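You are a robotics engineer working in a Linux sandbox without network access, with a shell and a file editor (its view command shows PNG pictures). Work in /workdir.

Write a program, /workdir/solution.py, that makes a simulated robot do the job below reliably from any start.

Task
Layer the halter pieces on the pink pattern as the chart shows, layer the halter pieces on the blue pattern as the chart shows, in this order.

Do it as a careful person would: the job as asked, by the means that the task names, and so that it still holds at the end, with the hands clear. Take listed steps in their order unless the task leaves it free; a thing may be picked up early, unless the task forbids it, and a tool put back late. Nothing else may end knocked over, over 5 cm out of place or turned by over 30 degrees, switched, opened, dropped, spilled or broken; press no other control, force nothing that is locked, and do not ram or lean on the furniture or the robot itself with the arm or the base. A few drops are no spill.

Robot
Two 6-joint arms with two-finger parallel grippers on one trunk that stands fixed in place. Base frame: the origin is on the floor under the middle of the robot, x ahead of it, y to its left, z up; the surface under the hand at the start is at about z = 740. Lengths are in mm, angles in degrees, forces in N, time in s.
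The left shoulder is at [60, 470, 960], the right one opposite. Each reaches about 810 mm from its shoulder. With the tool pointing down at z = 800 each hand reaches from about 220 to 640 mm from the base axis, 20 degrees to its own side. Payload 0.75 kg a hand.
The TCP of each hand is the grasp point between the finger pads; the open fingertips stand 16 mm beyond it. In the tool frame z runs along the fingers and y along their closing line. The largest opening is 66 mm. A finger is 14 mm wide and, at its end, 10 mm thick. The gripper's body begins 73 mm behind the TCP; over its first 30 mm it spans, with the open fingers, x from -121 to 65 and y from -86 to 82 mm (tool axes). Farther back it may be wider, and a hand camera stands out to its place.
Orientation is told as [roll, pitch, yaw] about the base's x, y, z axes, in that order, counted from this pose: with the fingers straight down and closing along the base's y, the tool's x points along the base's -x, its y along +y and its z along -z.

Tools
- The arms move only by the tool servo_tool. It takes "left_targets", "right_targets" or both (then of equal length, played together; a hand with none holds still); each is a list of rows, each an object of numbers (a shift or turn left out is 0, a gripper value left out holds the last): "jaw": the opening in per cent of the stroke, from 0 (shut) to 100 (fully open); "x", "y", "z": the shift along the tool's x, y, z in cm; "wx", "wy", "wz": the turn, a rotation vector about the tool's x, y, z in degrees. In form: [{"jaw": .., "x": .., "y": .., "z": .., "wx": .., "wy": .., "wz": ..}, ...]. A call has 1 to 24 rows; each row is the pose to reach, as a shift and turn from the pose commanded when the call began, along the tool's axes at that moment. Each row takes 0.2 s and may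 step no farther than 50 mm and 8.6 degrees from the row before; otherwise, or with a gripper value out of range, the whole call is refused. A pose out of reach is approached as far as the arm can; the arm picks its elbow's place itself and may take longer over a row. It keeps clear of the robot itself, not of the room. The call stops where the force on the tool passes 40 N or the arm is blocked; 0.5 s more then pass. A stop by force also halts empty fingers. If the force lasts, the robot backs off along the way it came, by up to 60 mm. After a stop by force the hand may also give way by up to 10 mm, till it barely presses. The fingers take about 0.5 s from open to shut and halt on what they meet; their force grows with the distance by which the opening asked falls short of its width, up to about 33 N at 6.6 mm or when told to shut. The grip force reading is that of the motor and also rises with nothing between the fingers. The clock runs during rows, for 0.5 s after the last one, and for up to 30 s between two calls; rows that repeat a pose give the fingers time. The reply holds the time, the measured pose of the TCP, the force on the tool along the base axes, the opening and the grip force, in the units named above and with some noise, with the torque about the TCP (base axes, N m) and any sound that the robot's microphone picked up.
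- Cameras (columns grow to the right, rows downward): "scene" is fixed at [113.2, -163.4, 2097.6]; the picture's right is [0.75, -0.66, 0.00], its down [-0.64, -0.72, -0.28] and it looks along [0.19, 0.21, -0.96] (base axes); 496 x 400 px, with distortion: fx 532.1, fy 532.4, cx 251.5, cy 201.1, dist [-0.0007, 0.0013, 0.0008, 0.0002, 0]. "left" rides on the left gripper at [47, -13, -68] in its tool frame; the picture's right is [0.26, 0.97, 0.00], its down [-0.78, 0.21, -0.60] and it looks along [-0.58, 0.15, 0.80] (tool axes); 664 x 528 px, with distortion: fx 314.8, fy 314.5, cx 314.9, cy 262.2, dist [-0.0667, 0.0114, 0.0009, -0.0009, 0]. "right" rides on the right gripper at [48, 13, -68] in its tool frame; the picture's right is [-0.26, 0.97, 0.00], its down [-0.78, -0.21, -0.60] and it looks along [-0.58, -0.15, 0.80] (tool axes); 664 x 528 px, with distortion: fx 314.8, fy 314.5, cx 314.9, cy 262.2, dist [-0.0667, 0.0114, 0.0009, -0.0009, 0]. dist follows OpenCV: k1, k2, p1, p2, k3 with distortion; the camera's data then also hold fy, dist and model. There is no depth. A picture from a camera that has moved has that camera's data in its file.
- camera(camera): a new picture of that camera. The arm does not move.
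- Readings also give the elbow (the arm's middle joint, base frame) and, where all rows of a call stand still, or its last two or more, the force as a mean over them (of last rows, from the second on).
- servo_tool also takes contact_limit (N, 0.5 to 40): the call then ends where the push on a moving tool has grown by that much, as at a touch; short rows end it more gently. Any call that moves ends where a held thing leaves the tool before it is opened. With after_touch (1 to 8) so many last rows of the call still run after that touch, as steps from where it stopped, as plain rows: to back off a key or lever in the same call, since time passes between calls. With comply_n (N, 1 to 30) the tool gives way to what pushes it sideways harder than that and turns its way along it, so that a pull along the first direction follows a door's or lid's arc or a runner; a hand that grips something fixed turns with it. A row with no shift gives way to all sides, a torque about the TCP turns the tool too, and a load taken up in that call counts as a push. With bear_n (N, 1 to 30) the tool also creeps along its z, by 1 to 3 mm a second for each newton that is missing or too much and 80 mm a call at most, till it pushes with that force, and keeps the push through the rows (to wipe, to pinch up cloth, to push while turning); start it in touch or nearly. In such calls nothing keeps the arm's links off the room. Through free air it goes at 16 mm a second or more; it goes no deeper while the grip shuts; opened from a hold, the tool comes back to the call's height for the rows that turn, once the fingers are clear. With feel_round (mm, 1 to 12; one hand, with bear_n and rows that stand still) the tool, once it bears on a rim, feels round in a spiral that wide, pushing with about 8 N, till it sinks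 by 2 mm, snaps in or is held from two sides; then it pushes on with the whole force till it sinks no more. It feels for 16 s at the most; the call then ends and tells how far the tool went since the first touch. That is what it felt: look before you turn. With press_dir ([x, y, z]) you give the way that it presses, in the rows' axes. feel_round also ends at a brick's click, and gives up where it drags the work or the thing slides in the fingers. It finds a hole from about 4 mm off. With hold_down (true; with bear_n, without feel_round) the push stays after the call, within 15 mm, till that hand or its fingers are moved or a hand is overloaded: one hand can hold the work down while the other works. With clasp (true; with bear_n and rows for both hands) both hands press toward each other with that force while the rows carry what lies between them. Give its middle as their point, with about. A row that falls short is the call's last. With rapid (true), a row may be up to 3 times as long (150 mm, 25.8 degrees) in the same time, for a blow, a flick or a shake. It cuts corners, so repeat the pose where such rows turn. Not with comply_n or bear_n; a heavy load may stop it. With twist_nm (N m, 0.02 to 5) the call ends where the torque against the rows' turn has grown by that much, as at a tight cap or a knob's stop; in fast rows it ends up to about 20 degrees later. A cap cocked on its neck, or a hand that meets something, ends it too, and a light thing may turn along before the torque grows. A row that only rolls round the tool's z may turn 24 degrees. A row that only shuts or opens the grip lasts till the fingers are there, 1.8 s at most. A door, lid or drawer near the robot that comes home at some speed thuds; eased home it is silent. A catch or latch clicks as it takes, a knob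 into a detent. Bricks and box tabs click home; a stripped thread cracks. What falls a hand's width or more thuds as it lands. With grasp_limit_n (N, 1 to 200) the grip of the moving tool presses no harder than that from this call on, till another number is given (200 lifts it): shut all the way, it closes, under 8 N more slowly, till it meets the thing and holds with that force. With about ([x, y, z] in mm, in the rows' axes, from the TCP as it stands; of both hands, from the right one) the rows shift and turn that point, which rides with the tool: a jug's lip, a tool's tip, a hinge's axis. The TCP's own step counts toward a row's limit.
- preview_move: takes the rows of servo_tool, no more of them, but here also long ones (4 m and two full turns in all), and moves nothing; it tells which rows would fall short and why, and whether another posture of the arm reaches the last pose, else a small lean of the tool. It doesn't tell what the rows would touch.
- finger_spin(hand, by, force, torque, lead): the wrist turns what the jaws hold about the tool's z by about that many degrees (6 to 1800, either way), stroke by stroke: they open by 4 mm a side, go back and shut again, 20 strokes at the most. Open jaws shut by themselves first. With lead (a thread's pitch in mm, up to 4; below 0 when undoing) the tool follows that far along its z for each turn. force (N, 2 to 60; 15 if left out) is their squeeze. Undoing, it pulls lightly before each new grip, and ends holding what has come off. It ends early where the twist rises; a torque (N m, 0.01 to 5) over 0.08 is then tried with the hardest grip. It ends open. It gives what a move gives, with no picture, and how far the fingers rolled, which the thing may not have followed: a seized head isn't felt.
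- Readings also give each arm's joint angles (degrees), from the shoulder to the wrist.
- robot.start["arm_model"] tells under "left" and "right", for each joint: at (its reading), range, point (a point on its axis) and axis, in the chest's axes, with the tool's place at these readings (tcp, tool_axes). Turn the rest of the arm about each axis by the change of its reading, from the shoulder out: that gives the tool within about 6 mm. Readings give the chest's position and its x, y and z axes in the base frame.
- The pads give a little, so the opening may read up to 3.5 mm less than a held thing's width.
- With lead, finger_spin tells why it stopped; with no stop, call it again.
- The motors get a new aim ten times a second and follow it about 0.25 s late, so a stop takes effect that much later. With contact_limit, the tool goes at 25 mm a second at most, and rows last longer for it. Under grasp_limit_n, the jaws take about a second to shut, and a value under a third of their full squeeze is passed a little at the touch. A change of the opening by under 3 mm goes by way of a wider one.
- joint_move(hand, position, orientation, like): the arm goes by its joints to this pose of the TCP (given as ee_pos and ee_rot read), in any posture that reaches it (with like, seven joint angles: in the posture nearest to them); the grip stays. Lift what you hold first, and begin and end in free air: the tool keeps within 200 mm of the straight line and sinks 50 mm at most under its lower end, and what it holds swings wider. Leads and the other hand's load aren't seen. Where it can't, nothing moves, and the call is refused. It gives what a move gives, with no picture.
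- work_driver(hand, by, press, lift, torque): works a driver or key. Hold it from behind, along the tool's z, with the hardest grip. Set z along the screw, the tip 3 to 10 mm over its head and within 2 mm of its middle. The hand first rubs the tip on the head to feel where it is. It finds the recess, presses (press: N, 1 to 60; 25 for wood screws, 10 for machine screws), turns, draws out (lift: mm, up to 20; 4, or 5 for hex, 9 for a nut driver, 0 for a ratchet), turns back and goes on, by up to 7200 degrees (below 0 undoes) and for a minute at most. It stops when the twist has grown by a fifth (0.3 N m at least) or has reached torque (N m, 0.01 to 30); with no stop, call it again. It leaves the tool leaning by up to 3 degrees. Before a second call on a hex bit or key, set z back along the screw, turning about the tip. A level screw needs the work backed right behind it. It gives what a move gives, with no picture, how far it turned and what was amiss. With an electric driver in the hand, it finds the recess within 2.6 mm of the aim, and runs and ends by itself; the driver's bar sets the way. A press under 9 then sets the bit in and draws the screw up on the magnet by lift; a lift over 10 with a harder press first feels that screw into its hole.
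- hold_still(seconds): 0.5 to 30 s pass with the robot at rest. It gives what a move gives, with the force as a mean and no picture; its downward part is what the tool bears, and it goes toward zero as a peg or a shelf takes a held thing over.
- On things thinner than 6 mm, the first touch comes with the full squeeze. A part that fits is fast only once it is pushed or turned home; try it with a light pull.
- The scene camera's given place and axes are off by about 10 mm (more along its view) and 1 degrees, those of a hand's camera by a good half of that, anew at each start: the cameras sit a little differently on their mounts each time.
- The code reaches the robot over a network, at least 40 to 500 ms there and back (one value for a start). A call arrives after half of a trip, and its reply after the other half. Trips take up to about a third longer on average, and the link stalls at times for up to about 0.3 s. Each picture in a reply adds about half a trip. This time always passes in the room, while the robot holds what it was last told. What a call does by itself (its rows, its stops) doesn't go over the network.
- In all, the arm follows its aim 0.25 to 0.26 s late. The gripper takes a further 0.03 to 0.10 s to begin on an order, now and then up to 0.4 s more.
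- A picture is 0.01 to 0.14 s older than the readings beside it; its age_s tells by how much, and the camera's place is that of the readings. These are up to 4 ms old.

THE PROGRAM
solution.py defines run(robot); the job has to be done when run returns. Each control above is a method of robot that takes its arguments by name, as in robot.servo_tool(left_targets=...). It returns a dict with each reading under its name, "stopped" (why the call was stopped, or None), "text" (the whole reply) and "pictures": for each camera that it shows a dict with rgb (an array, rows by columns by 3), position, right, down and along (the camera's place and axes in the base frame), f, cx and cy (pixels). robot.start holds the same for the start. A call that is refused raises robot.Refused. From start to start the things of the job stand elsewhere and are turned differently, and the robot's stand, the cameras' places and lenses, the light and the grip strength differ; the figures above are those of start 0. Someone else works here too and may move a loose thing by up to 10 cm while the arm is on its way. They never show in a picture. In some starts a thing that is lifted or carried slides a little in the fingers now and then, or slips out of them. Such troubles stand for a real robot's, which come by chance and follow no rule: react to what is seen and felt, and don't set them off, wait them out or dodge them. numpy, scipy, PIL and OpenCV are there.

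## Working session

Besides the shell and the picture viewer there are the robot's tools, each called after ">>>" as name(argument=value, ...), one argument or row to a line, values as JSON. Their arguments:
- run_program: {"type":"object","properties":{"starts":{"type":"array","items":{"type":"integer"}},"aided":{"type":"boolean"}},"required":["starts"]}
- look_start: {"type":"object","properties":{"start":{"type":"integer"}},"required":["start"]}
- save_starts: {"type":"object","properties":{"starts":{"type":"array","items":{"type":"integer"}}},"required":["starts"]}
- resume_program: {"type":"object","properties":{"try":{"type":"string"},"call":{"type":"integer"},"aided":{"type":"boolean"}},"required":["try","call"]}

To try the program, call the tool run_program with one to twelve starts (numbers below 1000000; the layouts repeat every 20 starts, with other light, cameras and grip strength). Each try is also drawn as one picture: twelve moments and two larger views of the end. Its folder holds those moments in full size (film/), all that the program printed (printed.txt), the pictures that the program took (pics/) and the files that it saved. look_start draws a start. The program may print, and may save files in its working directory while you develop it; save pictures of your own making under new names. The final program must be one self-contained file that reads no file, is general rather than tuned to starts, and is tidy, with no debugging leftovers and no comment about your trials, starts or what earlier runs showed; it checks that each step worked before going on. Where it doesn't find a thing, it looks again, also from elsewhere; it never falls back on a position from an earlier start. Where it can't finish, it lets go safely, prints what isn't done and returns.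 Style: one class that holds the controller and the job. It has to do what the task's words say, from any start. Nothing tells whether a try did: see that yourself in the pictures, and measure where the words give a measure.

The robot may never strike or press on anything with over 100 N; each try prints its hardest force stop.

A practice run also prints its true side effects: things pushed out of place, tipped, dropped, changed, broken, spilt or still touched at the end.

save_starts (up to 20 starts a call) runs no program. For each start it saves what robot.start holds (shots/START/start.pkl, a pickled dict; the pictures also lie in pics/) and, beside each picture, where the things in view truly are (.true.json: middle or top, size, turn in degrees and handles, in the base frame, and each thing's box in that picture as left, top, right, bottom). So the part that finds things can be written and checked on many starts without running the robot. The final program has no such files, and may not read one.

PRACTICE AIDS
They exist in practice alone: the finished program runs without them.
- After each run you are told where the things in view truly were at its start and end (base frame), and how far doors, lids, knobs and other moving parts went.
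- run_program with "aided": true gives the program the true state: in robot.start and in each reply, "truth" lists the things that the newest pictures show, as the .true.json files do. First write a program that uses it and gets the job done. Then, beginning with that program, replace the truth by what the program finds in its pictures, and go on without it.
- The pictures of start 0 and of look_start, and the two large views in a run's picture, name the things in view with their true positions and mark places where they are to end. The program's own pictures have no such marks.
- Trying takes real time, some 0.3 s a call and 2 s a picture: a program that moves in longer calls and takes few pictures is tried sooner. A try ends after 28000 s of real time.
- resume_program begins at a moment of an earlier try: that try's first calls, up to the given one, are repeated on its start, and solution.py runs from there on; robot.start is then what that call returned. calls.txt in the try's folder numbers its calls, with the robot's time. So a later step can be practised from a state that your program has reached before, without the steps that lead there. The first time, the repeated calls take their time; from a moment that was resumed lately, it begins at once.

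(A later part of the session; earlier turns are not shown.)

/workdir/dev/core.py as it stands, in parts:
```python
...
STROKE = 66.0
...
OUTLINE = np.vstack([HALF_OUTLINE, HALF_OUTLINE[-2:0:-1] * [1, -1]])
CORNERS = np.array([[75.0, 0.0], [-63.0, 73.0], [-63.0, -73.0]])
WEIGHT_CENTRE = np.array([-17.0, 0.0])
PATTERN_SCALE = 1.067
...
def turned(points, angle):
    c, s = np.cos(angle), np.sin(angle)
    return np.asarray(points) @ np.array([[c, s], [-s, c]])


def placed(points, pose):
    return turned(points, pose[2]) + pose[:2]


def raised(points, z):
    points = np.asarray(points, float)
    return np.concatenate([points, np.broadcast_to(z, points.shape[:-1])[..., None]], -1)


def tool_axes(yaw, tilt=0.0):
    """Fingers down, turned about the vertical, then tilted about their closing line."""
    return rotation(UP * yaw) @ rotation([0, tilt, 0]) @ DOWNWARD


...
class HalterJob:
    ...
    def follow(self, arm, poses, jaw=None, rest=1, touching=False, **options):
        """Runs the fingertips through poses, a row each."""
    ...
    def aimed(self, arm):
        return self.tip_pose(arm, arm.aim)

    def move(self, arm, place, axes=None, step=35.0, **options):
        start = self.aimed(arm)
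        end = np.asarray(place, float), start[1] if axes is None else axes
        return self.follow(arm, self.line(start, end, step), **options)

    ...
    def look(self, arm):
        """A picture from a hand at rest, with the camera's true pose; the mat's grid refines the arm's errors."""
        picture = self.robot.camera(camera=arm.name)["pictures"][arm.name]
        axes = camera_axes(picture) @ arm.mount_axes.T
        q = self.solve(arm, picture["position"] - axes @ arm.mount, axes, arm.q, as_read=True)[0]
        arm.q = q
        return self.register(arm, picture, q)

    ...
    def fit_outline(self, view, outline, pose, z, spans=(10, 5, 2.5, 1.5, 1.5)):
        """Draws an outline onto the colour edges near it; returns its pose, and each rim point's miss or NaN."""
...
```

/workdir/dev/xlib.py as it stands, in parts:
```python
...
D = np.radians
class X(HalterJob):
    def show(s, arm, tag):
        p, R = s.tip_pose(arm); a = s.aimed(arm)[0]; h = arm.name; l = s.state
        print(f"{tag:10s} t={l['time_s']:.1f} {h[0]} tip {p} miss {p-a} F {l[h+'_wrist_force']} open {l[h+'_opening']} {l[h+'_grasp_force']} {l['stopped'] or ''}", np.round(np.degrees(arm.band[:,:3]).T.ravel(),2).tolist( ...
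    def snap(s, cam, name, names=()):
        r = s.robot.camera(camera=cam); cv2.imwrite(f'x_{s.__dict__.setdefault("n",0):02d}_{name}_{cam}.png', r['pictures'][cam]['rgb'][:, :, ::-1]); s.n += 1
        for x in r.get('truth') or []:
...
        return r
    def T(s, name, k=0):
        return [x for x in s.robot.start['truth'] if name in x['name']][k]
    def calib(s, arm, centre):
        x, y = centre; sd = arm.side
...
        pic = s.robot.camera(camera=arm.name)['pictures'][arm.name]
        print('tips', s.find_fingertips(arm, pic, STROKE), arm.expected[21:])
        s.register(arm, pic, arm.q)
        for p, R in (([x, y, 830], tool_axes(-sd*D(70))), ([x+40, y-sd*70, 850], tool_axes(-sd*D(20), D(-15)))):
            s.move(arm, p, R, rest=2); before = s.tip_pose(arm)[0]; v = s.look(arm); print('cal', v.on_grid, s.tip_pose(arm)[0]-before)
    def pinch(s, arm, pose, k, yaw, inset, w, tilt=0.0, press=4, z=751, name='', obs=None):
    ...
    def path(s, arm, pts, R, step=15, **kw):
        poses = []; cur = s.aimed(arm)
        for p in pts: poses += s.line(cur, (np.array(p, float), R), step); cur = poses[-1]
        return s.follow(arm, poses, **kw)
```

```bash
cd /workdir && cat dev/xlib.py dev/e3.py dev/show.sh dev/mont.py
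```

```text
import pickle, time
np.set_printoptions(precision=1, suppress=True, linewidth=170)
D = np.radians
class X(HalterJob):
    def show(s, arm, tag):
        p, R = s.tip_pose(arm); a = s.aimed(arm)[0]; h = arm.name; l = s.state
        print(f"{tag:10s} t={l['time_s']:.1f} {h[0]} tip {p} miss {p-a} F {l[h+'_wrist_force']} open {l[h+'_opening']} {l[h+'_grasp_force']} {l['stopped'] or ''}", np.round(np.degrees(arm.band[:,:3]).T.ravel(),2).tolist(), flush=True)
    def snap(s, cam, name, names=()):
        r = s.robot.camera(camera=cam); cv2.imwrite(f'x_{s.__dict__.setdefault("n",0):02d}_{name}_{cam}.png', r['pictures'][cam]['rgb'][:, :, ::-1]); s.n += 1
        for x in r.get('truth') or []:
            if any(n in x['name'] for n in names) and 'corners' in x and not any(y['centre']==x['centre'] for y in s.robot.start['truth']): print('   T', name, x['name'], x['centre'], x['corners'], x['top_z'])
        return r
    def T(s, name, k=0):
        return [x for x in s.robot.start['truth'] if name in x['name']][k]
    def calib(s, arm, centre):
        x, y = centre; sd = arm.side
        s.move(arm, [x, y, 900], tool_axes(0), rest=2); s.show(arm, 'cal')
        pic = s.robot.camera(camera=arm.name)['pictures'][arm.name]
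        print('tips', s.find_fingertips(arm, pic, STROKE), arm.expected[21:])
        s.register(arm, pic, arm.q)
        for p, R in (([x, y, 830], tool_axes(-sd*D(70))), ([x+40, y-sd*70, 850], tool_axes(-sd*D(20), D(-15)))):
            s.move(arm, p, R, rest=2); before = s.tip_pose(arm)[0]; v = s.look(arm); print('cal', v.on_grid, s.tip_pose(arm)[0]-before)
    def pinch(s, arm, pose, k, yaw, inset, w, tilt=0.0, press=4, z=751, name='', obs=None):
        c = placed(CORNERS[k], pose); u = unit(c - placed(WEIGHT_CENTRE, pose)); R = tool_axes(yaw, tilt)
        s.move(arm, raised(c - u*inset, z+70), R, jaw=STROKE, rest=2)
        v = s.look(arm); pose, miss = s.fit_outline(v, OUTLINE, pose, z); print('piece', pose[:2], np.degrees(pose[2]), np.isfinite(miss).sum(), (np.abs(miss)<1).sum())
        c = placed(CORNERS[k], pose); u = unit(c - placed(WEIGHT_CENTRE, pose)); g = c - u*inset
        s.move(arm, raised(g, z+6), R, jaw=w, step=15, rest=1); s.show(arm, 'above'); s.settle(arm); s.show(arm, 'settled')
        s.move(arm, raised(g, z-press), R, step=4, rest=1, touching=True); s.show(arm, 'pressed')
        s.snap(arm.name, name+'pressed')
        s.follow(arm, [s.aimed(arm)]*5, jaw=[w*.75, w*.5, w*.25, 0, 0], rest=2, touching=True); s.show(arm, 'pinched')
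        s.snap(arm.name, name+'pinched', [name])
        return pose, g, u, R
    def path(s, arm, pts, R, step=15, **kw):
        poses = []; cur = s.aimed(arm)
        for p in pts: poses += s.line(cur, (np.array(p, float), R), step); cur = poses[-1]
        return s.follow(arm, poses, **kw)
def run(robot):
    s = X(robot); L, Rr = s.arms['left'], s.arms['right']
    pk = np.array(s.T('pink')['centre'][:2])
    s.calib(L, pk + [60, 60])
    s.calib(Rr, pk + [60, -400])
    s.move(Rr, [pk[0]+10, pk[1]-260, 830], tool_axes(D(85), D(-62)), rest=1); s.show(Rr, 'obs')
    s.move(L, [pk[0]+10, pk[1], 900], tool_axes(0, D(8)), rest=2); v = s.look(L)
    pat, miss = s.fit_outline(v, OUTLINE*PATTERN_SCALE, [*pk, 0], 753, spans=(20,10,5,2.5,1.5,1.5)); print('pattern', pat, np.degrees(pat[2]), (np.abs(miss)<1).sum()); off = pat[:2]-pk
    top = 753
    for name, k, ang in (('gold', 0, np.pi), ('mesh', 0, 0.0), ('lining', 0, 0.0)):
        print('=====', name)
        c = np.array(s.T(name, k)['centre'][:2]) + off; pose = np.r_[c - turned(WEIGHT_CENTRE, ang), ang]
        s.move(L, raised(placed(CORNERS[0], pose), 900), tool_axes(D(-90)))
        w, tail = 20, 6
        pose, g, u, R = s.pinch(L, pose, 0, D(-90), tail + w/2, w, name=name)
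        s.path(L, [raised(g - u*15, 790), raised(g - u*100, 880), raised(g - u*110, 915)], R, rest=1); s.show(L, 'hung')
        u2 = turned([1, 0], pat[2]); end = placed([75 - tail - w, 0], pat); far = placed([-75, 0], pat)
        s.path(L, [raised(far + u2*0, 915)], R, step=25, rest=3); s.show(L, 'over')
        s.snap('right', name+'hang', [name]); s.snap('left', name+'hang')
        s.path(L, [raised(far, top+128), raised(far + u2*60, top+85)], R, step=8, rest=1); s.show(L, 'half')
        s.snap('right', name+'half', [name])
        s.path(L, [raised(end - u2*15, top+25), raised(end, top+6)], R, step=8, rest=1); s.settle(L); s.show(L, 'down')
        s.snap('right', name+'down', [name]); s.snap('left', name+'down')
        s.follow(L, [s.aimed(L)]*4, jaw=[6, 12, 20, 30], rest=1); s.show(L, 'opened')
        s.snap('left', name+'opened')
        s.path(L, [raised(end, top+50), raised(pat[:2] + [10, 0], 900)], tool_axes(D(-90)), step=25, jaw=STROKE, rest=1)
        s.snap('right', name+'done', [name]); s.snap('left', name+'done')
        top += 2
cd /workdir; date; d=$(ls -d runs/* | tail -1); echo $d; cut -c1-${3:-190} $d/printed.txt | head -${2:-45}; python3 dev/mont.py tmp/a.png ${1:-4} ${4:-0.7} $d/x_*.png
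import sys,cv2,numpy as np,glob,os
# usage: mont.py out cols scale files...
out,cols,scale=sys.argv[1],int(sys.argv[2]),float(sys.argv[3])
ims=[]
for f in sys.argv[4:]:
    a=cv2.imread(f)
    if 'left' in os.path.basename(f) or 'right' in os.path.basename(f): a=cv2.rotate(a,cv2.ROTATE_180)
    a=cv2.resize(a,(int(664*scale),int(528*scale)),interpolation=cv2.INTER_AREA if scale<1 else cv2.INTER_CUBIC)
    cv2.putText(a,os.path.basename(f)[:-4],(4,16),0,0.5,(0,255,255),1)
    ims.append(a)
while len(ims)%cols: ims.append(np.zeros_like(ims[0]))
cv2.imwrite(out,np.vstack([np.hstack(ims[i:i+cols]) for i in range(0,len(ims),cols)]))
```

View /workdir/start0/pics/000_scene.png

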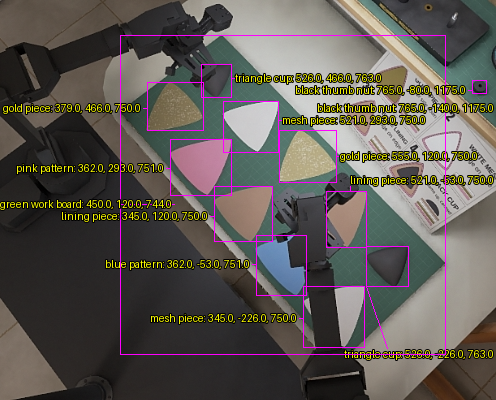

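```bash
cd /workdir && bash dev/show.sh 5 60 170 0.5; ls runs/006_start2 runs/003_start2; python3 -c "
import json;d=json.load(open('shots/2/pics/000_scene.true.json'));
for x in (d if isinstance(d,list) else d.get('things',d)): print(x)"
```

```text
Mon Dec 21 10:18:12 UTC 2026
runs/006_start2
cal        t=2.2 l tip [372.2 353.2 898.3] miss [ 0.2  0.2 -1.7] F [2.8, -1.6, 6.6] open 65.9 0.0  [0.05, 0.23, -1.51, 0.69, -0.41, 0.37]
tips 0.8369565217391305 [-1.1 -0.5  2.8]
cal True [-0.4  0.6 -0.4]
cal True [ 0.6  0.6 -0.6]
cal        t=13.4 r tip [ 371.2 -105.3  899.8] miss [-0.8  1.7 -0.2] F [12.8, 15.0, -0.3] open 66.0 0.0  [-0.32, 0.08, -1.61, 0.87, -0.28, 0.71]
tips 0.8478260869565217 [ 2.  -1.6 -4.5]
cal True [-0.8  0.5 -0.3]
cal True [-0.6  0.  -0.1]
obs        t=26.4 r tip [322.4  34.4 831.9] miss [0.4 1.4 1.9] F [-5.3, -5.3, 5.8] open 66.0 0.1  [-0.23, 0.2, -1.56, 0.98, -0.48, 0.46]
pattern [312.4 290.5  -0. ] -0.012963520566845068 74
===== gold
piece [312.3 464. ] 180.0195792621023 105 102
above      t=36.0 l tip [254.  461.1 757.5] miss [ 0.6 -2.8  0.5] F [4.9, -0.5, 6.8] open 20.4 0.1  [-0.4, 0.04, -0.68, 0.92, -0.39, 0.28]
settled    t=40.0 l tip [254.6 463.6 757.3] miss [ 1.3 -0.3  0.3] F [3.7, -2.5, 7.8] open 20.4 0.0  [-0.37, -0.25, -0.52, 0.95, -0.33, 0.27]
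pressed    t=41.3 l tip [253.  464.8 749.9] miss [-0.4  0.9  2.9] F [-3.2, 2.5, 33.3] open 20.4 0.0  [-0.37, -0.25, -0.52, 0.95, -0.33, 0.27]
pinched    t=44.9 l tip [255.5 464.5 749.8] miss [2.1 0.5 2.8] F [-5.4, 2.5, 28.7] open 0.0 25.0  [-0.37, -0.25, -0.52, 0.95, -0.33, 0.27]
   T goldpinched gold piece [325.0, 466.0, 750.0] [[253.0, 450.0, 750.0], [371.0, 394.0, 750.0], [370.0, 539.0, 750.0], [253.0, 482.0, 750.0]] 751.0
hung       t=46.3 l tip [260.6 464.5 762.8] miss [0. 0. 0.] F [4.7, 0.1, 9.0] open 0.0 25.2 stopped in row 4 (left hand): the held thing left the tool; the commanded pose
over       t=49.5 l tip [237.8 298.1 909.2] miss [ 0.4  7.6 -5.8] F [-6.6, 10.4, -4.2] open 0.0 25.9  [-0.33, -0.15, -0.79, 0.68, -1.01, 0.0]
   T goldhang gold piece [325.0, 466.0, 750.0] [[345.0, 400.0, 750.0], [375.0, 400.0, 750.0], [370.0, 539.0, 750.0], [234.0, 466.0, 750.0]] 750.0
half       t=53.6 l tip [295.1 292.2 835.1] miss [-2.3  1.7 -2.9] F [-10.0, 6.3, 2.8] open 0.0 25.0  [-0.34, -0.15, -0.96, 0.26, -1.2, -0.07]
   T goldhalf gold piece [325.0, 466.0, 750.0] [[345.0, 400.0, 750.0], [375.0, 400.0, 750.0], [370.0, 539.0, 750.0], [234.0, 466.0, 750.0]] 750.0
down       t=61.4 l tip [362.  290.8 758.7] miss [ 0.6  0.4 -0.3] F [11.3, -8.8, -6.6] open 0.0 26.0  [-0.28, -0.1, -2.1, -0.49, -0.9, 0.01]
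   T golddown gold piece [325.0, 466.0, 750.0] [[345.0, 400.0, 750.0], [375.0, 400.0, 750.0], [370.0, 539.0, 750.0], [234.0, 466.0, 750.0]] 750.0
opened     t=64.4 l tip [361.2 291.9 758.6] miss [-0.2  1.5 -0.4] F [9.5, -6.8, -6.8] open 30.5 0.0  [-0.12, -0.0, -2.02, -0.46, -1.01, -0.27]
   T golddone gold piece [325.0, 466.0, 750.0] [[345.0, 400.0, 750.0], [375.0, 400.0, 750.0], [370.0, 539.0, 750.0], [234.0, 466.0, 750.0]] 750.0
===== mesh
piece [489.  290.9] 0.012137054779135036 71 66
above      t=73.0 l tip [548.3 290.3 757.5] miss [ 0.3 -0.7  0.5] F [3.4, -1.5, 4.9] open 20.2 0.1  [-0.14, 0.17, -1.48, -0.13, -2.01, -0.56]
settled    t=76.9 l tip [547.1 290.8 755.2] miss [-0.9 -0.2 -1.8] F [16.7, -7.3, -4.5] open 20.2 0.0  [-0.2, 0.1, -2.46, -0.53, -1.31, -0.08]
pressed    t=78.3 l tip [547.5 290.8 750.8] miss [-0.4 -0.2  3.8] F [-6.9, 2.8, 10.0] open 20.3 0.1  [-0.2, 0.1, -2.46, -0.53, -1.31, -0.08]
pinched    t=81.1 l tip [548.5 290.6 750.9] miss [ 0.5 -0.3  3.9] F [-7.7, 3.0, 8.6] open 0.1 23.9  [-0.2, 0.1, -2.46, -0.53, -1.31, -0.08]
   T meshpinched mesh piece [474.0, 293.0, 750.0] [[429.0, 220.0, 750.0], [547.0, 275.0, 750.0], [547.0, 311.0, 750.0], [428.0, 365.0, 750.0]] 750.0
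hung       t=85.3 l tip [439.1 292.  916.4] miss [1.1 1.1 1.4] F [-0.7, 1.2, -9.6] open 0.1 23.5  [-0.12, 0.31, -2.19, -0.42, -1.42, -0.12]
over       t=88.3 l tip [236.5 290.1 919.3] miss [-0.9 -0.4  4.3] F [9.9, -8.7, 0.1] open 0.1 24.1  [-0.17, 0.19, -0.86, 0.11, -1.54, -0.44]
   T meshhang mesh piece [471.0, 294.0, 750.0] [[426.0, 220.0, 750.0], [563.0, 294.0, 750.0], [452.0, 360.0, 750.0], [422.0, 360.0, 750.0]] 750.0
half       t=92.4 l tip [299.9 288.9 842. ] miss [ 2.5 -1.5  2. ] F [-9.8, 7.4, 1.9] open 0.1 23.3  [-0.1, 0.22, -0.81, 0.25, -1.2, -0.3]
   T meshhalf mesh piece [471.0, 294.0, 750.0] [[426.0, 220.0, 750.0], [563.0, 294.0, 750.0], [452.0, 360.0, 750.0], [422.0, 360.0, 750.0]] 750.0
down       t=100.2 l tip [362.1 289.2 760.9] miss [ 0.7 -1.2 -0.1] F [12.2, -6.6, -7.4] open 0.1 23.3  [-0.23, 0.09, -2.02, -0.45, -0.84, -0.14]
   T meshdown mesh piece [471.0, 294.0, 750.0] [[426.0, 220.0, 750.0], [563.0, 294.0, 750.0], [452.0, 360.0, 750.0], [422.0, 360.0, 750.0]] 750.0
opened     t=102.3 l tip [361.6 289.1 761. ] miss [ 0.2 -1.4 -0. ] F [11.2, -6.7, -8.3] open 30.0 0.0  [-0.26, 0.02, -2.09, -0.48, -0.79, -0.01]
   T meshdone mesh piece [471.0, 294.0, 750.0] [[426.0, 220.0, 750.0], [563.0, 294.0, 750.0], [452.0, 360.0, 750.0], [422.0, 360.0, 750.0]] 750.0
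===== lining
piece [312.3 117.2] 0.10832485934417246 56 56
above      t=110.7 l tip [372.9 114.4 760.8] miss [ 1.6 -2.9  3.7] F [-1.6, 0.6, 8.7] open 20.1 0.1  [-0.27, -0.06, -1.25, 0.3, -1.44, -0.25]
settled    t=114.8 l tip [370.7 118.  757.5] miss [-0.6  0.7  0.5] F [0.0, -0.3, 12.3] open 20.1 0.0  [-0.28, -0.09, -1.02, 0.86, -1.42, -0.19]
pressed    t=116.2 l tip [372.6 115.7 751. ] miss [ 1.3 -1.6  4. ] F [0.5, 0.7, 16.3] open 20.1 0.3  [-0.28, -0.09, -1.02, 0.86, -1.42, -0.19]
pinched    t=123.2 l tip [372.1 115.5 750.8] miss [ 0.8 -1.8  3.8] F [-2.9, 3.3, 18.7] open 0.0 25.7  [-0.28, -0.09, -1.02, 0.86, -1.42, -0.19]
   T liningpinched lining piece [300.0, 119.0, 750.0] [[254.0, 47.0, 750.0], [373.0, 102.0, 750.0], [372.0, 137.0, 750.0], [254.0, 192.0, 750.0]] 750.0
hung       t=124.7 l tip [359.9 122.5 760.5] miss [0. 0. 0.] F [-8.6, 8.0, 4.6] open 0.0 25.4 stopped in row 4 (left hand): the held thing left the tool; the commanded po
over       t=128.2 l tip [242.8 289.4 914.6] miss [ 5.4 -1.1 -0.4] F [8.9, -10.7, -2.4] open 0.0 25.2  [0.09, 0.21, -1.55, 0.65, -1.25, 0.22]
   T lininghang lining piece [298.0, 120.0, 750.0] [[254.0, 47.0, 750.0], [389.0, 122.0, 750.0], [278.0, 187.0, 750.0], [248.0, 186.0, 750.0]] 750.0
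half       t=132.1 l tip [300.  287.7 841.6] miss [ 2.6 -2.7 -0.4] F [-10.3, 6.1, 1.5] open 0.0 26.0  [0.03, 0.18, -1.71, 0.27, -0.84, 0.38]
   T lininghalf lining piece [298.0, 120.0, 750.0] [[254.0, 47.0, 750.0], [389.0, 122.0, 750.0], [278.0, 187.0, 750.0], [248.0, 186.0, 750.0]] 750.0
down       t=139.9 l tip [359.1 291.9 763. ] miss [-2.3  1.4  0. ] F [-10.3, 8.5, 1.5] open 0.0 26.2  [-0.11, 0.14, -1.99, -0.04, -0.46, 0.42]
   T liningdown lining piece [298.0, 120.0, 750.0] [[254.0, 47.0, 750.0], [389.0, 122.0, 750.0], [278.0, 187.0, 750.0], [248.0, 186.0, 750.0]] 750.0
opened     t=141.8 l tip [361.7 290.2 762.9] miss [ 0.3 -0.3 -0.1] F [-10.5, 7.2, 4.0] open 29.8 0.0  [-0.14, 0.06, -2.04, -0.17, -0.23, 0.51]
   T liningdone lining piece [298.0, 120.0, 750.0] [[254.0, 47.0, 750.0], [389.0, 122.0, 750.0], [278.0, 187.0, 750.0], [248.0, 186.0, 750.0]] 750.0
runs/003_start2:
calls.txt
film
film.png
pics
printed.txt
solution.py

runs/006_start2:
calls.txt
film
film.png
pics
printed.txt
solution.py
x_00_goldpressed_left.png
x_01_goldpinched_left.png
x_02_goldhang_right.png
x_03_goldhang_left.png
x_04_goldhalf_right.png
x_05_golddown_right.png
x_06_golddown_left.png
x_07_goldopened_left.png
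x_08_golddone_right.png
x_09_golddone_left.png
x_10_meshpressed_left.png
x_11_meshpinched_left.png
x_12_meshhang_right.png
x_13_meshhang_left.png
x_14_meshhalf_right.png
x_15_meshdown_right.png
x_16_meshdown_left.png
x_17_meshopened_left.png
x_18_meshdone_right.png
x_19_meshdone_left.png
x_20_liningpressed_left.png
x_21_liningpinched_left.png
x_22_lininghang_right.png
x_23_lininghang_left.png
x_24_lininghalf_right.png
x_25_liningdown_right.png
x_26_liningdown_left.png
x_27_liningopened_left.png
x_28_liningdone_right.png
x_29_liningdone_left.png
{'name': 'gold piece', 'centre': [329.0, 466.0, 750.0], 'corners': [[375.0, 393.0, 750.0], [379.0, 533.0, 750.0], [349.0, 533.0, 750.0], [237.0, 466.0, 750.0]], 'top_z': 750.0, 'box': [89, 308, 203, 386]}
{'name': 'gold piece', 'centre': [505.0, 120.0, 750.0], 'corners': [[525.0, 53.0, 750.0], [555.0, 53.0, 750.0], [551.0, 193.0, 750.0], [413.0, 120.0, 750.0]], 'top_z': 750.0, 'box': [127, 170, 207, 210]}
{'name': 'mesh piece', 'centre': [471.0, 293.0, 750.0], 'corners': [[425.0, 220.0, 750.0], [563.0, 293.0, 750.0], [451.0, 360.0, 750.0], [421.0, 360.0, 750.0]], 'top_z': 750.0, 'box': [91, 231, 176, 286]}
{'name': 'mesh piece', 'centre': [295.0, -226.0, 750.0], 'corners': [[275.0, -293.0, 750.0], [387.0, -226.0, 750.0], [249.0, -153.0, 750.0], [245.0, -293.0, 750.0]], 'top_z': 750.0, 'box': [282, 126, 346, 156]}
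{'name': 'lining piece', 'centre': [295.0, 120.0, 750.0], 'corners': [[275.0, 53.0, 750.0], [387.0, 120.0, 750.0], [249.0, 193.0, 750.0], [245.0, 53.0, 750.0]], 'top_z': 750.0, 'box': [219, 204, 298, 251]}
{'name': 'lining piece', 'centre': [471.0, -53.0, 750.0], 'corners': [[451.0, -120.0, 750.0], [563.0, -53.0, 750.0], [425.0, 20.0, 750.0], [421.0, -120.0, 750.0]], 'top_z': 750.0, 'box': [185, 143, 252, 178]}
{'name': 'triangle cup', 'centre': [476.0, 466.0, 763.0], 'corners': [[457.0, 418.0, 751.0], [540.0, 466.0, 751.0], [444.0, 517.0, 751.0], [441.0, 420.0, 751.0]], 'top_z': 777.0, 'box': [31, 299, 103, 353]}
{'name': 'triangle cup', 'centre': [476.0, -226.0, 763.0], 'corners': [[444.0, -277.0, 751.0], [540.0, -226.0, 751.0], [457.0, -178.0, 751.0], [441.0, -180.0, 751.0]], 'top_z': 777.0, 'box': [226, 109, 269, 134]}
{'name': 'pink pattern', 'centre': [312.0, 293.0, 751.0], 'size': [156.0, 160.0, 4.0], 'yaw': -90.0, 'tilt': 0, 'foot_top_z': [749.0, 753.0], 'box': [171, 256, 268, 325]}
{'name': 'blue pattern', 'centre': [312.0, -53.0, 751.0], 'size': [156.0, 160.0, 4.0], 'yaw': -90.0, 'tilt': 0, 'foot_top_z': [749.0, 753.0], 'box': [252, 159, 327, 199]}
{'name': 'green work board', 'centre': [400.0, 120.0, 744.0], 'size': [880.0, 370.0, 9.0], 'yaw': -90.0, 'tilt': 0, 'foot_top_z': [740.0, 749.0], 'box': [-2, 99, 348, 403]}
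{'name': 'chart', 'centre': [729.0, -34.0, 873.0], 'size': [420.0, 193.0, 265.0], 'yaw': -85.0, 'tilt': 0, 'foot_top_z': [740.0, 1005.0], 'box': [14, 0, 193, 196]}
```

View /workdir/tmp/a.png

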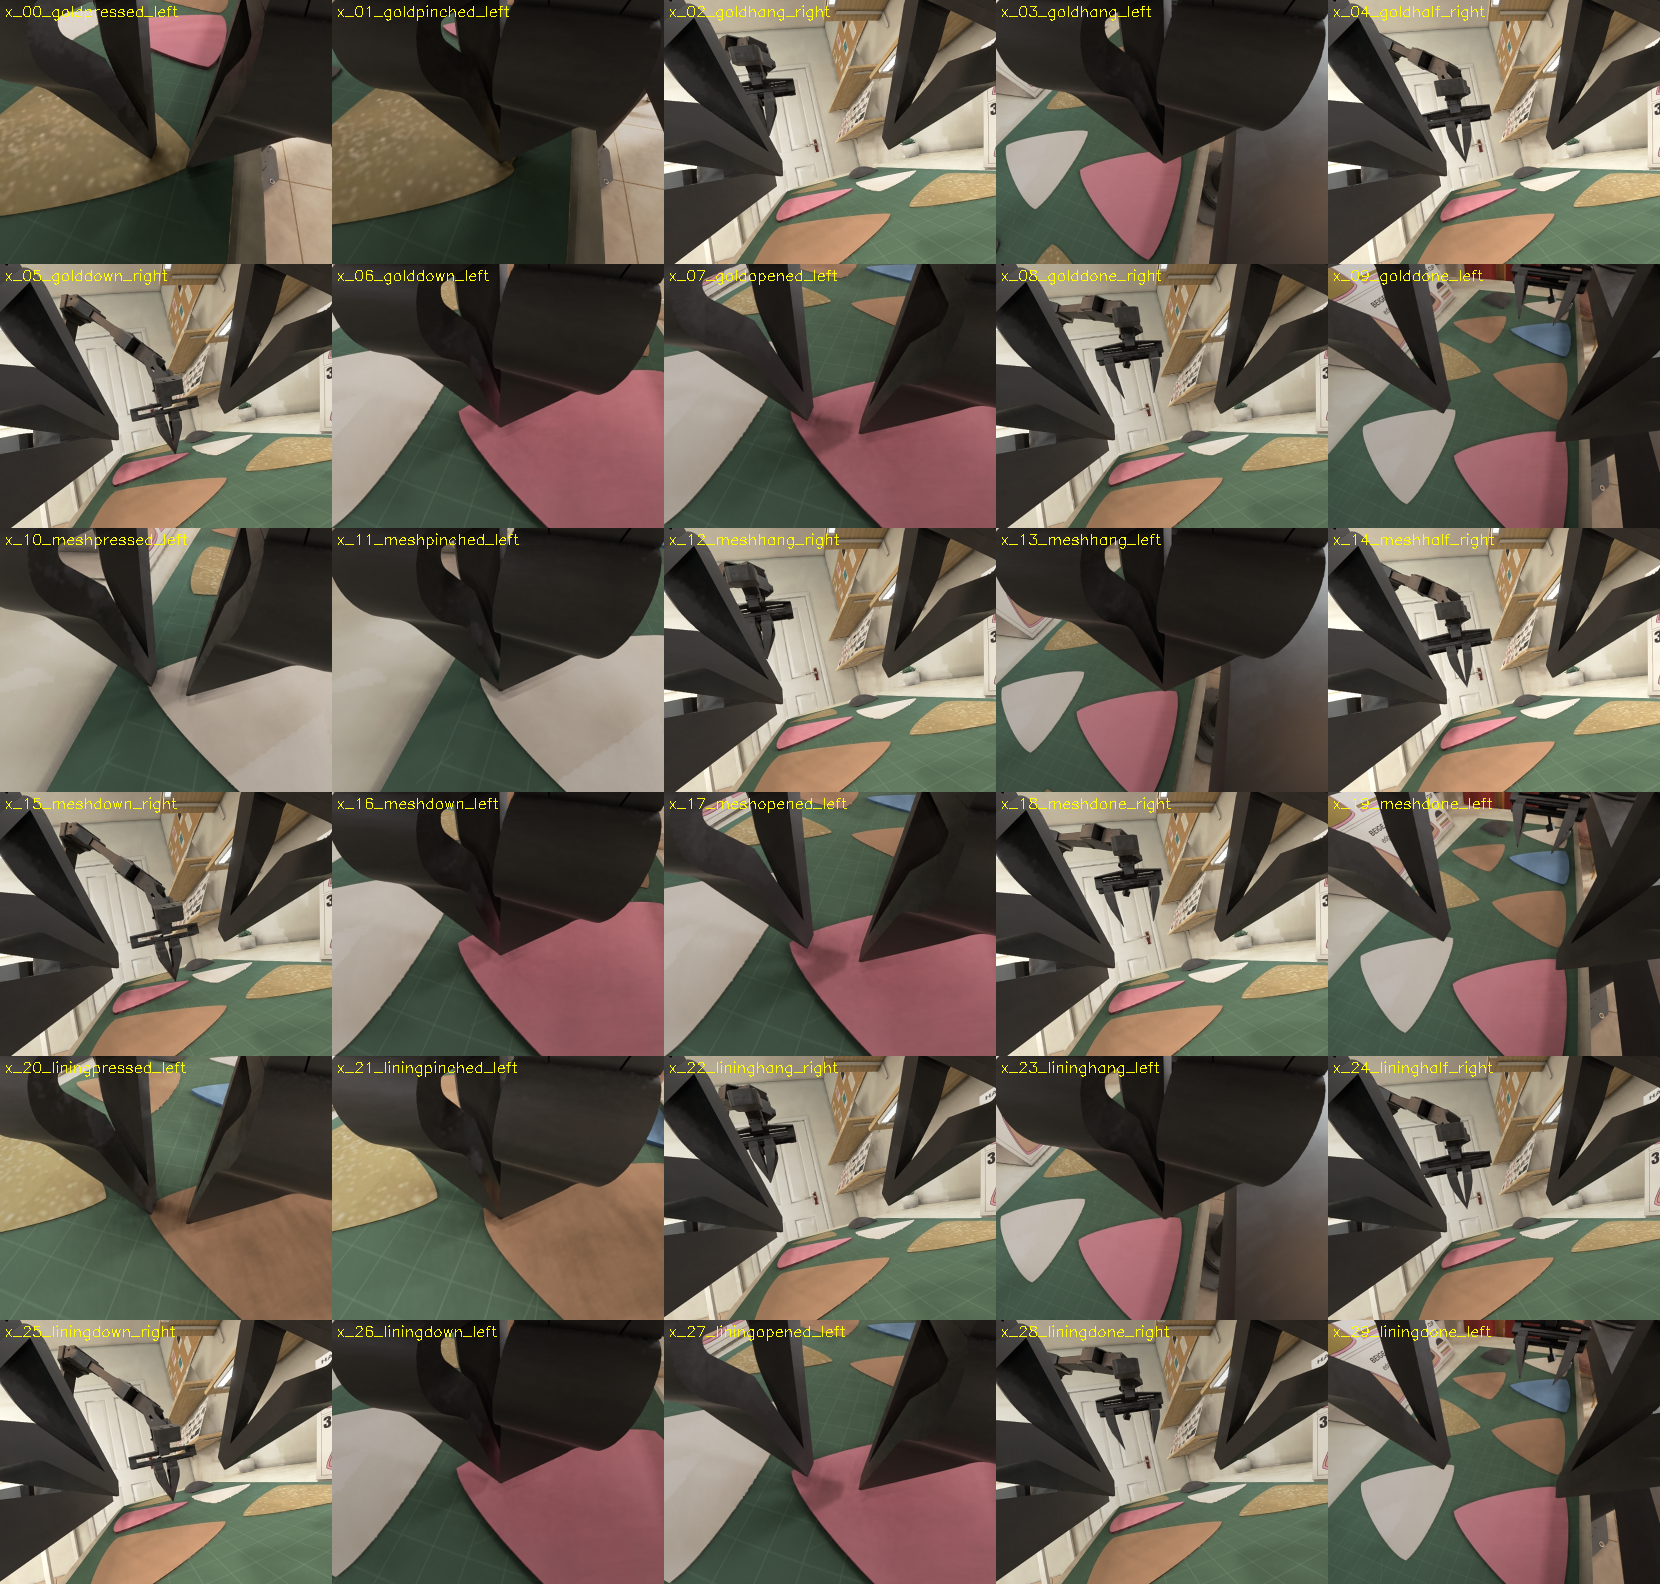

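```bash
cd /workdir && cat > dev/e4.py <<'EOF'
def run(robot):
    s = X(robot); L, Rr = s.arms['left'], s.arms['right']
    pk = np.array(s.T('pink')['centre'][:2])
    s.calib(L, pk + [60, 60])
    s.move(Rr, [pk[0]+10, pk[1]-200, 830], tool_axes(D(85), D(-62)), rest=1); s.show(Rr, 'obs')
    s.move(L, [pk[0]+10, pk[1], 900], tool_axes(0, D(8)), rest=2); v = s.look(L)
    pat, miss = s.fit_outline(v, OUTLINE*PATTERN_SCALE, [*pk, 0], 753, spans=(20,10,5,2.5,1.5,1.5)); print('pattern', pat, np.degrees(pat[2]), (np.abs(miss)<1).sum()); off = pat[:2]-pk
    top = 753
    for name, k, ang, tests in (('gold', 0, np.pi, [(30, 8), (40, 8), (50, 10), (60, 15)]), ('mesh', 0, 0.0, [(30, 15), (40, 15), (50, 15), (60, 15)])):
        print('=====', name)
        c = np.array(s.T(name, k)['centre'][:2]) + off; pose = np.r_[c - turned(WEIGHT_CENTRE, ang), ang]
        s.move(L, raised(placed(CORNERS[0], pose), 900), tool_axes(D(-90)))
        for w, tail in tests:
            print('-- test', w, tail)
            pose, g, u, R = s.pinch(L, pose, 0, D(-90), tail + w/2, w, name=name, press=2)
            st = s.path(L, [raised(g - u*10, 780)], R, rest=1); s.show(L, 'lifted')
            if s.state['left_opening'] > 0.7: break
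        s.path(L, [raised(g - u*100, 880), raised(g - u*110, 915)], R, rest=1); s.show(L, 'hung')
        u2 = turned([1, 0], pat[2]); end = placed([75 - tail - w, 0], pat); far = placed([-75, 0], pat); length = 150 - tail - w
        s.path(L, [raised(far + u2*0, 915)], R, step=25, rest=3); s.show(L, 'over')
        s.snap('right', name+'hang', [name]); s.snap('left', name+'hang')
        s.path(L, [raised(far, top+length+3), raised(far + u2*length*0.5, top+length*0.7)], R, step=8, rest=1); s.show(L, 'half')
        s.snap('right', name+'half', [name])
        s.path(L, [raised(end - u2*15, top+25), raised(end, top+6)], R, step=8, rest=1); s.show(L, 'down')
        s.snap('right', name+'down', [name])
        s.follow(L, [s.aimed(L)]*5, jaw=[6, 12, 20, 35, 60], rest=1); s.show(L, 'opened')
        s.snap('left', name+'opened')
        s.path(L, [raised(end, top+50), raised(pat[:2] + [10, 0], 900)], tool_axes(D(-90)), step=25, jaw=STROKE, rest=1)
        s.snap('right', name+'done', [name]); s.snap('left', name+'done')
        top += 2
EOF
sed -i "s/        s.snap(arm.name, name+'pressed')//" dev/xlib.py
sed -i "s/, np.round(np.degrees(arm.band\[:,:3\]).T.ravel(),2).tolist(), flush=True/, flush=True/" dev/xlib.py
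cat dev/core.py dev/xlib.py dev/e4.py > solution.py
```

```text
(no output)
```

>>> run_program(
  starts=[2],
  aided=true,
)

```text
start 2: the program ran to its end; ended at 100 s after 68 calls; force stops 0; side effects: none; picture: runs/007_start2/film.png
truly, at the start (base frame, mm): gold piece middle [329.0, 466.0, 750.0]; gold piece middle [505.0, 120.0, 750.0]; mesh piece middle [471.0, 293.0, 750.0]; mesh piece middle [295.0, -226.0, 750.0]; lining piece middle [295.0, 120.0, 750.0]; lining piece middle [471.0, -53.0, 750.0]; triangle cup middle [476.0, 466.0, 763.0]; triangle cup middle [476.0, -226.0, 763.0]; pink pattern middle [312.0, 293.0, 751.0], turned -90.0 degrees; blue pattern middle [312.0, -53.0, 751.0], turned -90.0 degrees; green work board middle [400.0, 120.0, 744.0], turned -90.0 degrees; chart middle [729.0, -34.0, 873.0], turned -85.0 degrees
truly, at the end (base frame, mm): gold piece middle [323.0, 322.0, 759.0]; gold piece middle [505.0, 120.0, 750.0]; mesh piece middle [294.0, 296.0, 758.0]; mesh piece middle [295.0, -226.0, 750.0]; lining piece middle [295.0, 120.0, 750.0]; lining piece middle [471.0, -53.0, 750.0]; triangle cup middle [476.0, 466.0, 763.0]; triangle cup middle [476.0, -226.0, 763.0]; pink pattern middle [312.0, 293.0, 751.0], turned -90.0 degrees; blue pattern middle [312.0, -53.0, 751.0], turned -90.0 degrees; green work board middle [400.0, 120.0, 744.0], turned -90.0 degrees; chart middle [729.0, -34.0, 873.0], turned -85.0 degrees
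 15
piece [488.9 290.9] 0.00018245945201597196 73 68
above      t=59.6 l tip [535.5 289.3 761.9] miss [ 1.6 -1.6  4.9] F [5.0, -1.2, 4.4] open 29.7 0.1 
settled    t=61.6 l tip [534.4 290.7 757.1] miss [ 0.5 -0.2  0.1] F [-18.3, 6.7, 3.0] open 29.7 0.0 
pressed    t=63.0 l tip [534.2 289.9 751. ] miss [ 0.3 -1.   2. ] F [-14.8, 5.9, 6.2] open 29.7 0.1 
pinched    t=65.8 l tip [536.2 289.4 751.2] miss [ 2.3 -1.5  2.2] F [-11.9, 6.2, 4.4] open 0.1 20.2 
   T meshpinched mesh piece [475.0, 292.0, 750.0] [[429.0, 220.0, 750.0], [557.0, 286.0, 750.0], [547.0, 310.0, 750.0], [429.0, 365.0, 750.0]] 750.0
lifted     t=67.3 l tip [521.9 290.5 774.6] miss [-2.  -0.4 -5.4] F [18.3, -6.6, -6.4] open 0.1 20.4 
-- test 40 15
piece [489.4 291.1] 0.2685234595316209 79 66
above      t=70.8 l tip [530.9 291.6 760.3] miss [1.5 0.3 3.3] F [4.2, -2.8, 5.2] open 40.2 0.1 
settled    t=74.8 l tip [529.7 291.8 756.7] miss [ 0.3  0.5 -0.3] F [18.3, -5.6, -7.5] open 40.2 0.2 
pressed    t=76.1 l tip [531.1 290.9 751.3] miss [ 1.7 -0.5  2.3] F [-1.4, 1.4, 5.1] open 40.0 0.3 
pinched    t=79.2 l tip [529.8 290.7 750.9] miss [ 0.4 -0.6  1.9] F [-5.9, 2.5, 6.4] open 1.6 24.4 
   T meshpinched mesh piece [481.0, 296.0, 751.0] [[530.0, 264.0, 754.0], [547.0, 295.0, 750.0], [446.0, 373.0, 753.0], [430.0, 228.0, 750.0]] 762.0
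lifted     t=80.7 l tip [520.  290.4 779.4] miss [ 0.6 -0.9 -0.6] F [18.1, -6.9, -7.2] open 1.6 23.7 
hung       t=83.9 l tip [418.7 292.4 918.5] miss [-0.7  1.6  3.5] F [-0.1, 0.1, -10.0] open 1.6 24.5 
over       t=86.8 l tip [237.4 289.  917. ] miss [-0.  -1.5  2. ] F [9.9, -8.8, -0.4] open 1.6 24.5 
   T meshhang mesh piece [222.0, 302.0, 874.0] [[245.0, 253.0, 826.0], [253.0, 293.0, 908.0], [186.0, 371.0, 855.0], [186.0, 371.0, 855.0]] 925.0
half       t=91.1 l tip [284.9 291.6 821.1] miss [-0.   1.2 -0.4] F [-9.4, 7.5, 2.8] open 1.6 23.7 
   T meshhalf mesh piece [255.0, 305.0, 787.0] [[220.0, 243.0, 760.0], [300.0, 287.0, 817.0], [248.0, 380.0, 759.0], [214.0, 289.0, 750.0]] 829.0
down       t=94.3 l tip [333.4 290.9 761. ] miss [1.  0.5 0. ] F [-9.2, 4.6, 4.8] open 1.6 24.4 
   T meshdown mesh piece [285.0, 300.0, 762.0] [[332.0, 274.0, 756.0], [349.0, 302.0, 763.0], [249.0, 369.0, 768.0], [231.0, 243.0, 755.0]] 778.0
opened     t=97.5 l tip [334.  290.1 761.1] miss [ 1.6 -0.3  0.1] F [-6.6, 4.7, 4.2] open 60.2 0.1 
   T meshdone mesh piece [294.0, 296.0, 758.0] [[256.0, 219.0, 754.0], [376.0, 300.0, 782.0], [258.0, 363.0, 757.0], [238.0, 349.0, 754.0]] 782.0
```

```bash
cd /workdir && bash dev/show.sh 5 32 190 0.55
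```

```text
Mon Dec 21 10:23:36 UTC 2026
runs/007_start2
cal        t=2.2 l tip [372.2 353.2 898.3] miss [ 0.2  0.2 -1.7] F [2.8, -1.6, 6.6] open 65.9 0.0 
tips 0.8478260869565217 [-1.1 -0.5  2.8]
cal True [-0.4  0.6 -0.3]
cal True [ 0.6  0.6 -0.6]
obs        t=16.1 r tip [322.   93.6 830.2] miss [-0.   0.6  0.2] F [-4.0, -5.9, 5.8] open 66.0 0.1 
pattern [312.4 290.4  -0. ] -0.025899050001733943 75
===== gold
-- test 30 8
piece [312.4 463.9] 180.0007115526475 116 107
above      t=25.7 l tip [261.9 462.5 757.4] miss [ 1.5 -1.5  0.4] F [6.1, 0.2, 7.2] open 30.2 0.1 
settled    t=29.7 l tip [260.9 463.5 757.1] miss [ 0.5 -0.4  0.1] F [12.1, -0.5, -7.9] open 30.2 0.0 
pressed    t=31.0 l tip [258.5 463.8 750.2] miss [-1.9 -0.1  1.2] F [-1.5, 0.4, 17.7] open 29.3 0.1 
pinched    t=32.8 l tip [260.5 463.6 750.1] miss [0. 0. 0.] F [-0.7, 0.7, 2.7] open 7.3 0.0 stopped in row 3 (left hand): the held thing left the tool; the commanded pose is now the measured
   T goldpinched gold piece [325.0, 466.0, 750.0] [[263.0, 442.0, 750.0], [371.0, 394.0, 750.0], [369.0, 539.0, 750.0], [263.0, 485.0, 756.0]] 758.0
lifted     t=34.5 l tip [267.2 468.1 778.8] miss [-3.2  4.2 -1.2] F [-3.5, 0.3, -12.8] open 1.6 24.4 
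hung       t=37.8 l tip [368.5 465.3 911.9] miss [-1.9  1.4 -3.1] F [-1.5, -0.3, -8.9] open 1.6 24.2 
over       t=40.9 l tip [237.7 291.9 916.3] miss [0.3 1.4 1.3] F [-6.7, 9.5, -3.4] open 1.6 24.3 
   T goldhang gold piece [246.0, 317.0, 860.0] [[255.0, 277.0, 833.0], [266.0, 354.0, 820.0], [233.0, 355.0, 820.0], [231.0, 289.0, 914.0]] 925.0
half       t=45.0 l tip [292.8 291.2 830.8] miss [-0.5  0.8 -0.6] F [-9.3, 7.1, 2.5] open 1.6 24.5 
   T goldhalf gold piece [291.0, 319.0, 783.0] [[312.0, 288.0, 810.0], [308.0, 352.0, 768.0], [279.0, 364.0, 765.0], [242.0, 303.0, 754.0]] 840.0
down       t=48.6 l tip [351.4 289.7 758.9] miss [ 2.  -0.7 -0.1] F [-10.4, 5.2, 6.4] open 1.6 23.9 
   T golddown gold piece [315.0, 320.0, 757.0] [[357.0, 287.0, 756.0], [371.0, 306.0, 762.0], [282.0, 368.0, 765.0], [256.0, 301.0, 755.0]] 773.0
opened     t=51.0 l tip [352.2 289.9 758.3] miss [ 2.9 -0.6 -0.7] F [-1.9, 0.8, 3.4] open 59.6 0.1 
   T golddone gold piece [314.0, 322.0, 758.0] [[356.0, 280.0, 755.0], [374.0, 308.0, 757.0], [286.0, 375.0, 756.0], [252.0, 315.0, 755.0]] 785.0
===== mesh
-- test 30 15
piece [488.9 290.9] 0.00018245945201597196 73 68
above      t=59.6 l tip [535.5 289.3 761.9] miss [ 1.6 -1.6  4.9] F [5.0, -1.2, 4.4] open 29.7 0.1 
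settled    t=61.6 l tip [534.4 290.7 757.1] miss [ 0.5 -0.2  0.1] F [-18.3, 6.7, 3.0] open 29.7 0.0 
pressed    t=63.0 l tip [534.2 289.9 751. ] miss [ 0.3 -1.   2. ] F [-14.8, 5.9, 6.2] open 29.7 0.1 
pinched    t=65.8 l tip [536.2 289.4 751.2] miss [ 2.3 -1.5  2.2] F [-11.9, 6.2, 4.4] open 0.1 20.2 
   T meshpinched mesh piece [475.0, 292.0, 750.0] [[429.0, 220.0, 750.0], [557.0, 286.0, 750.0], [547.0, 310.0, 750.0], [429.0, 365.0, 750.0]] 750.0
```

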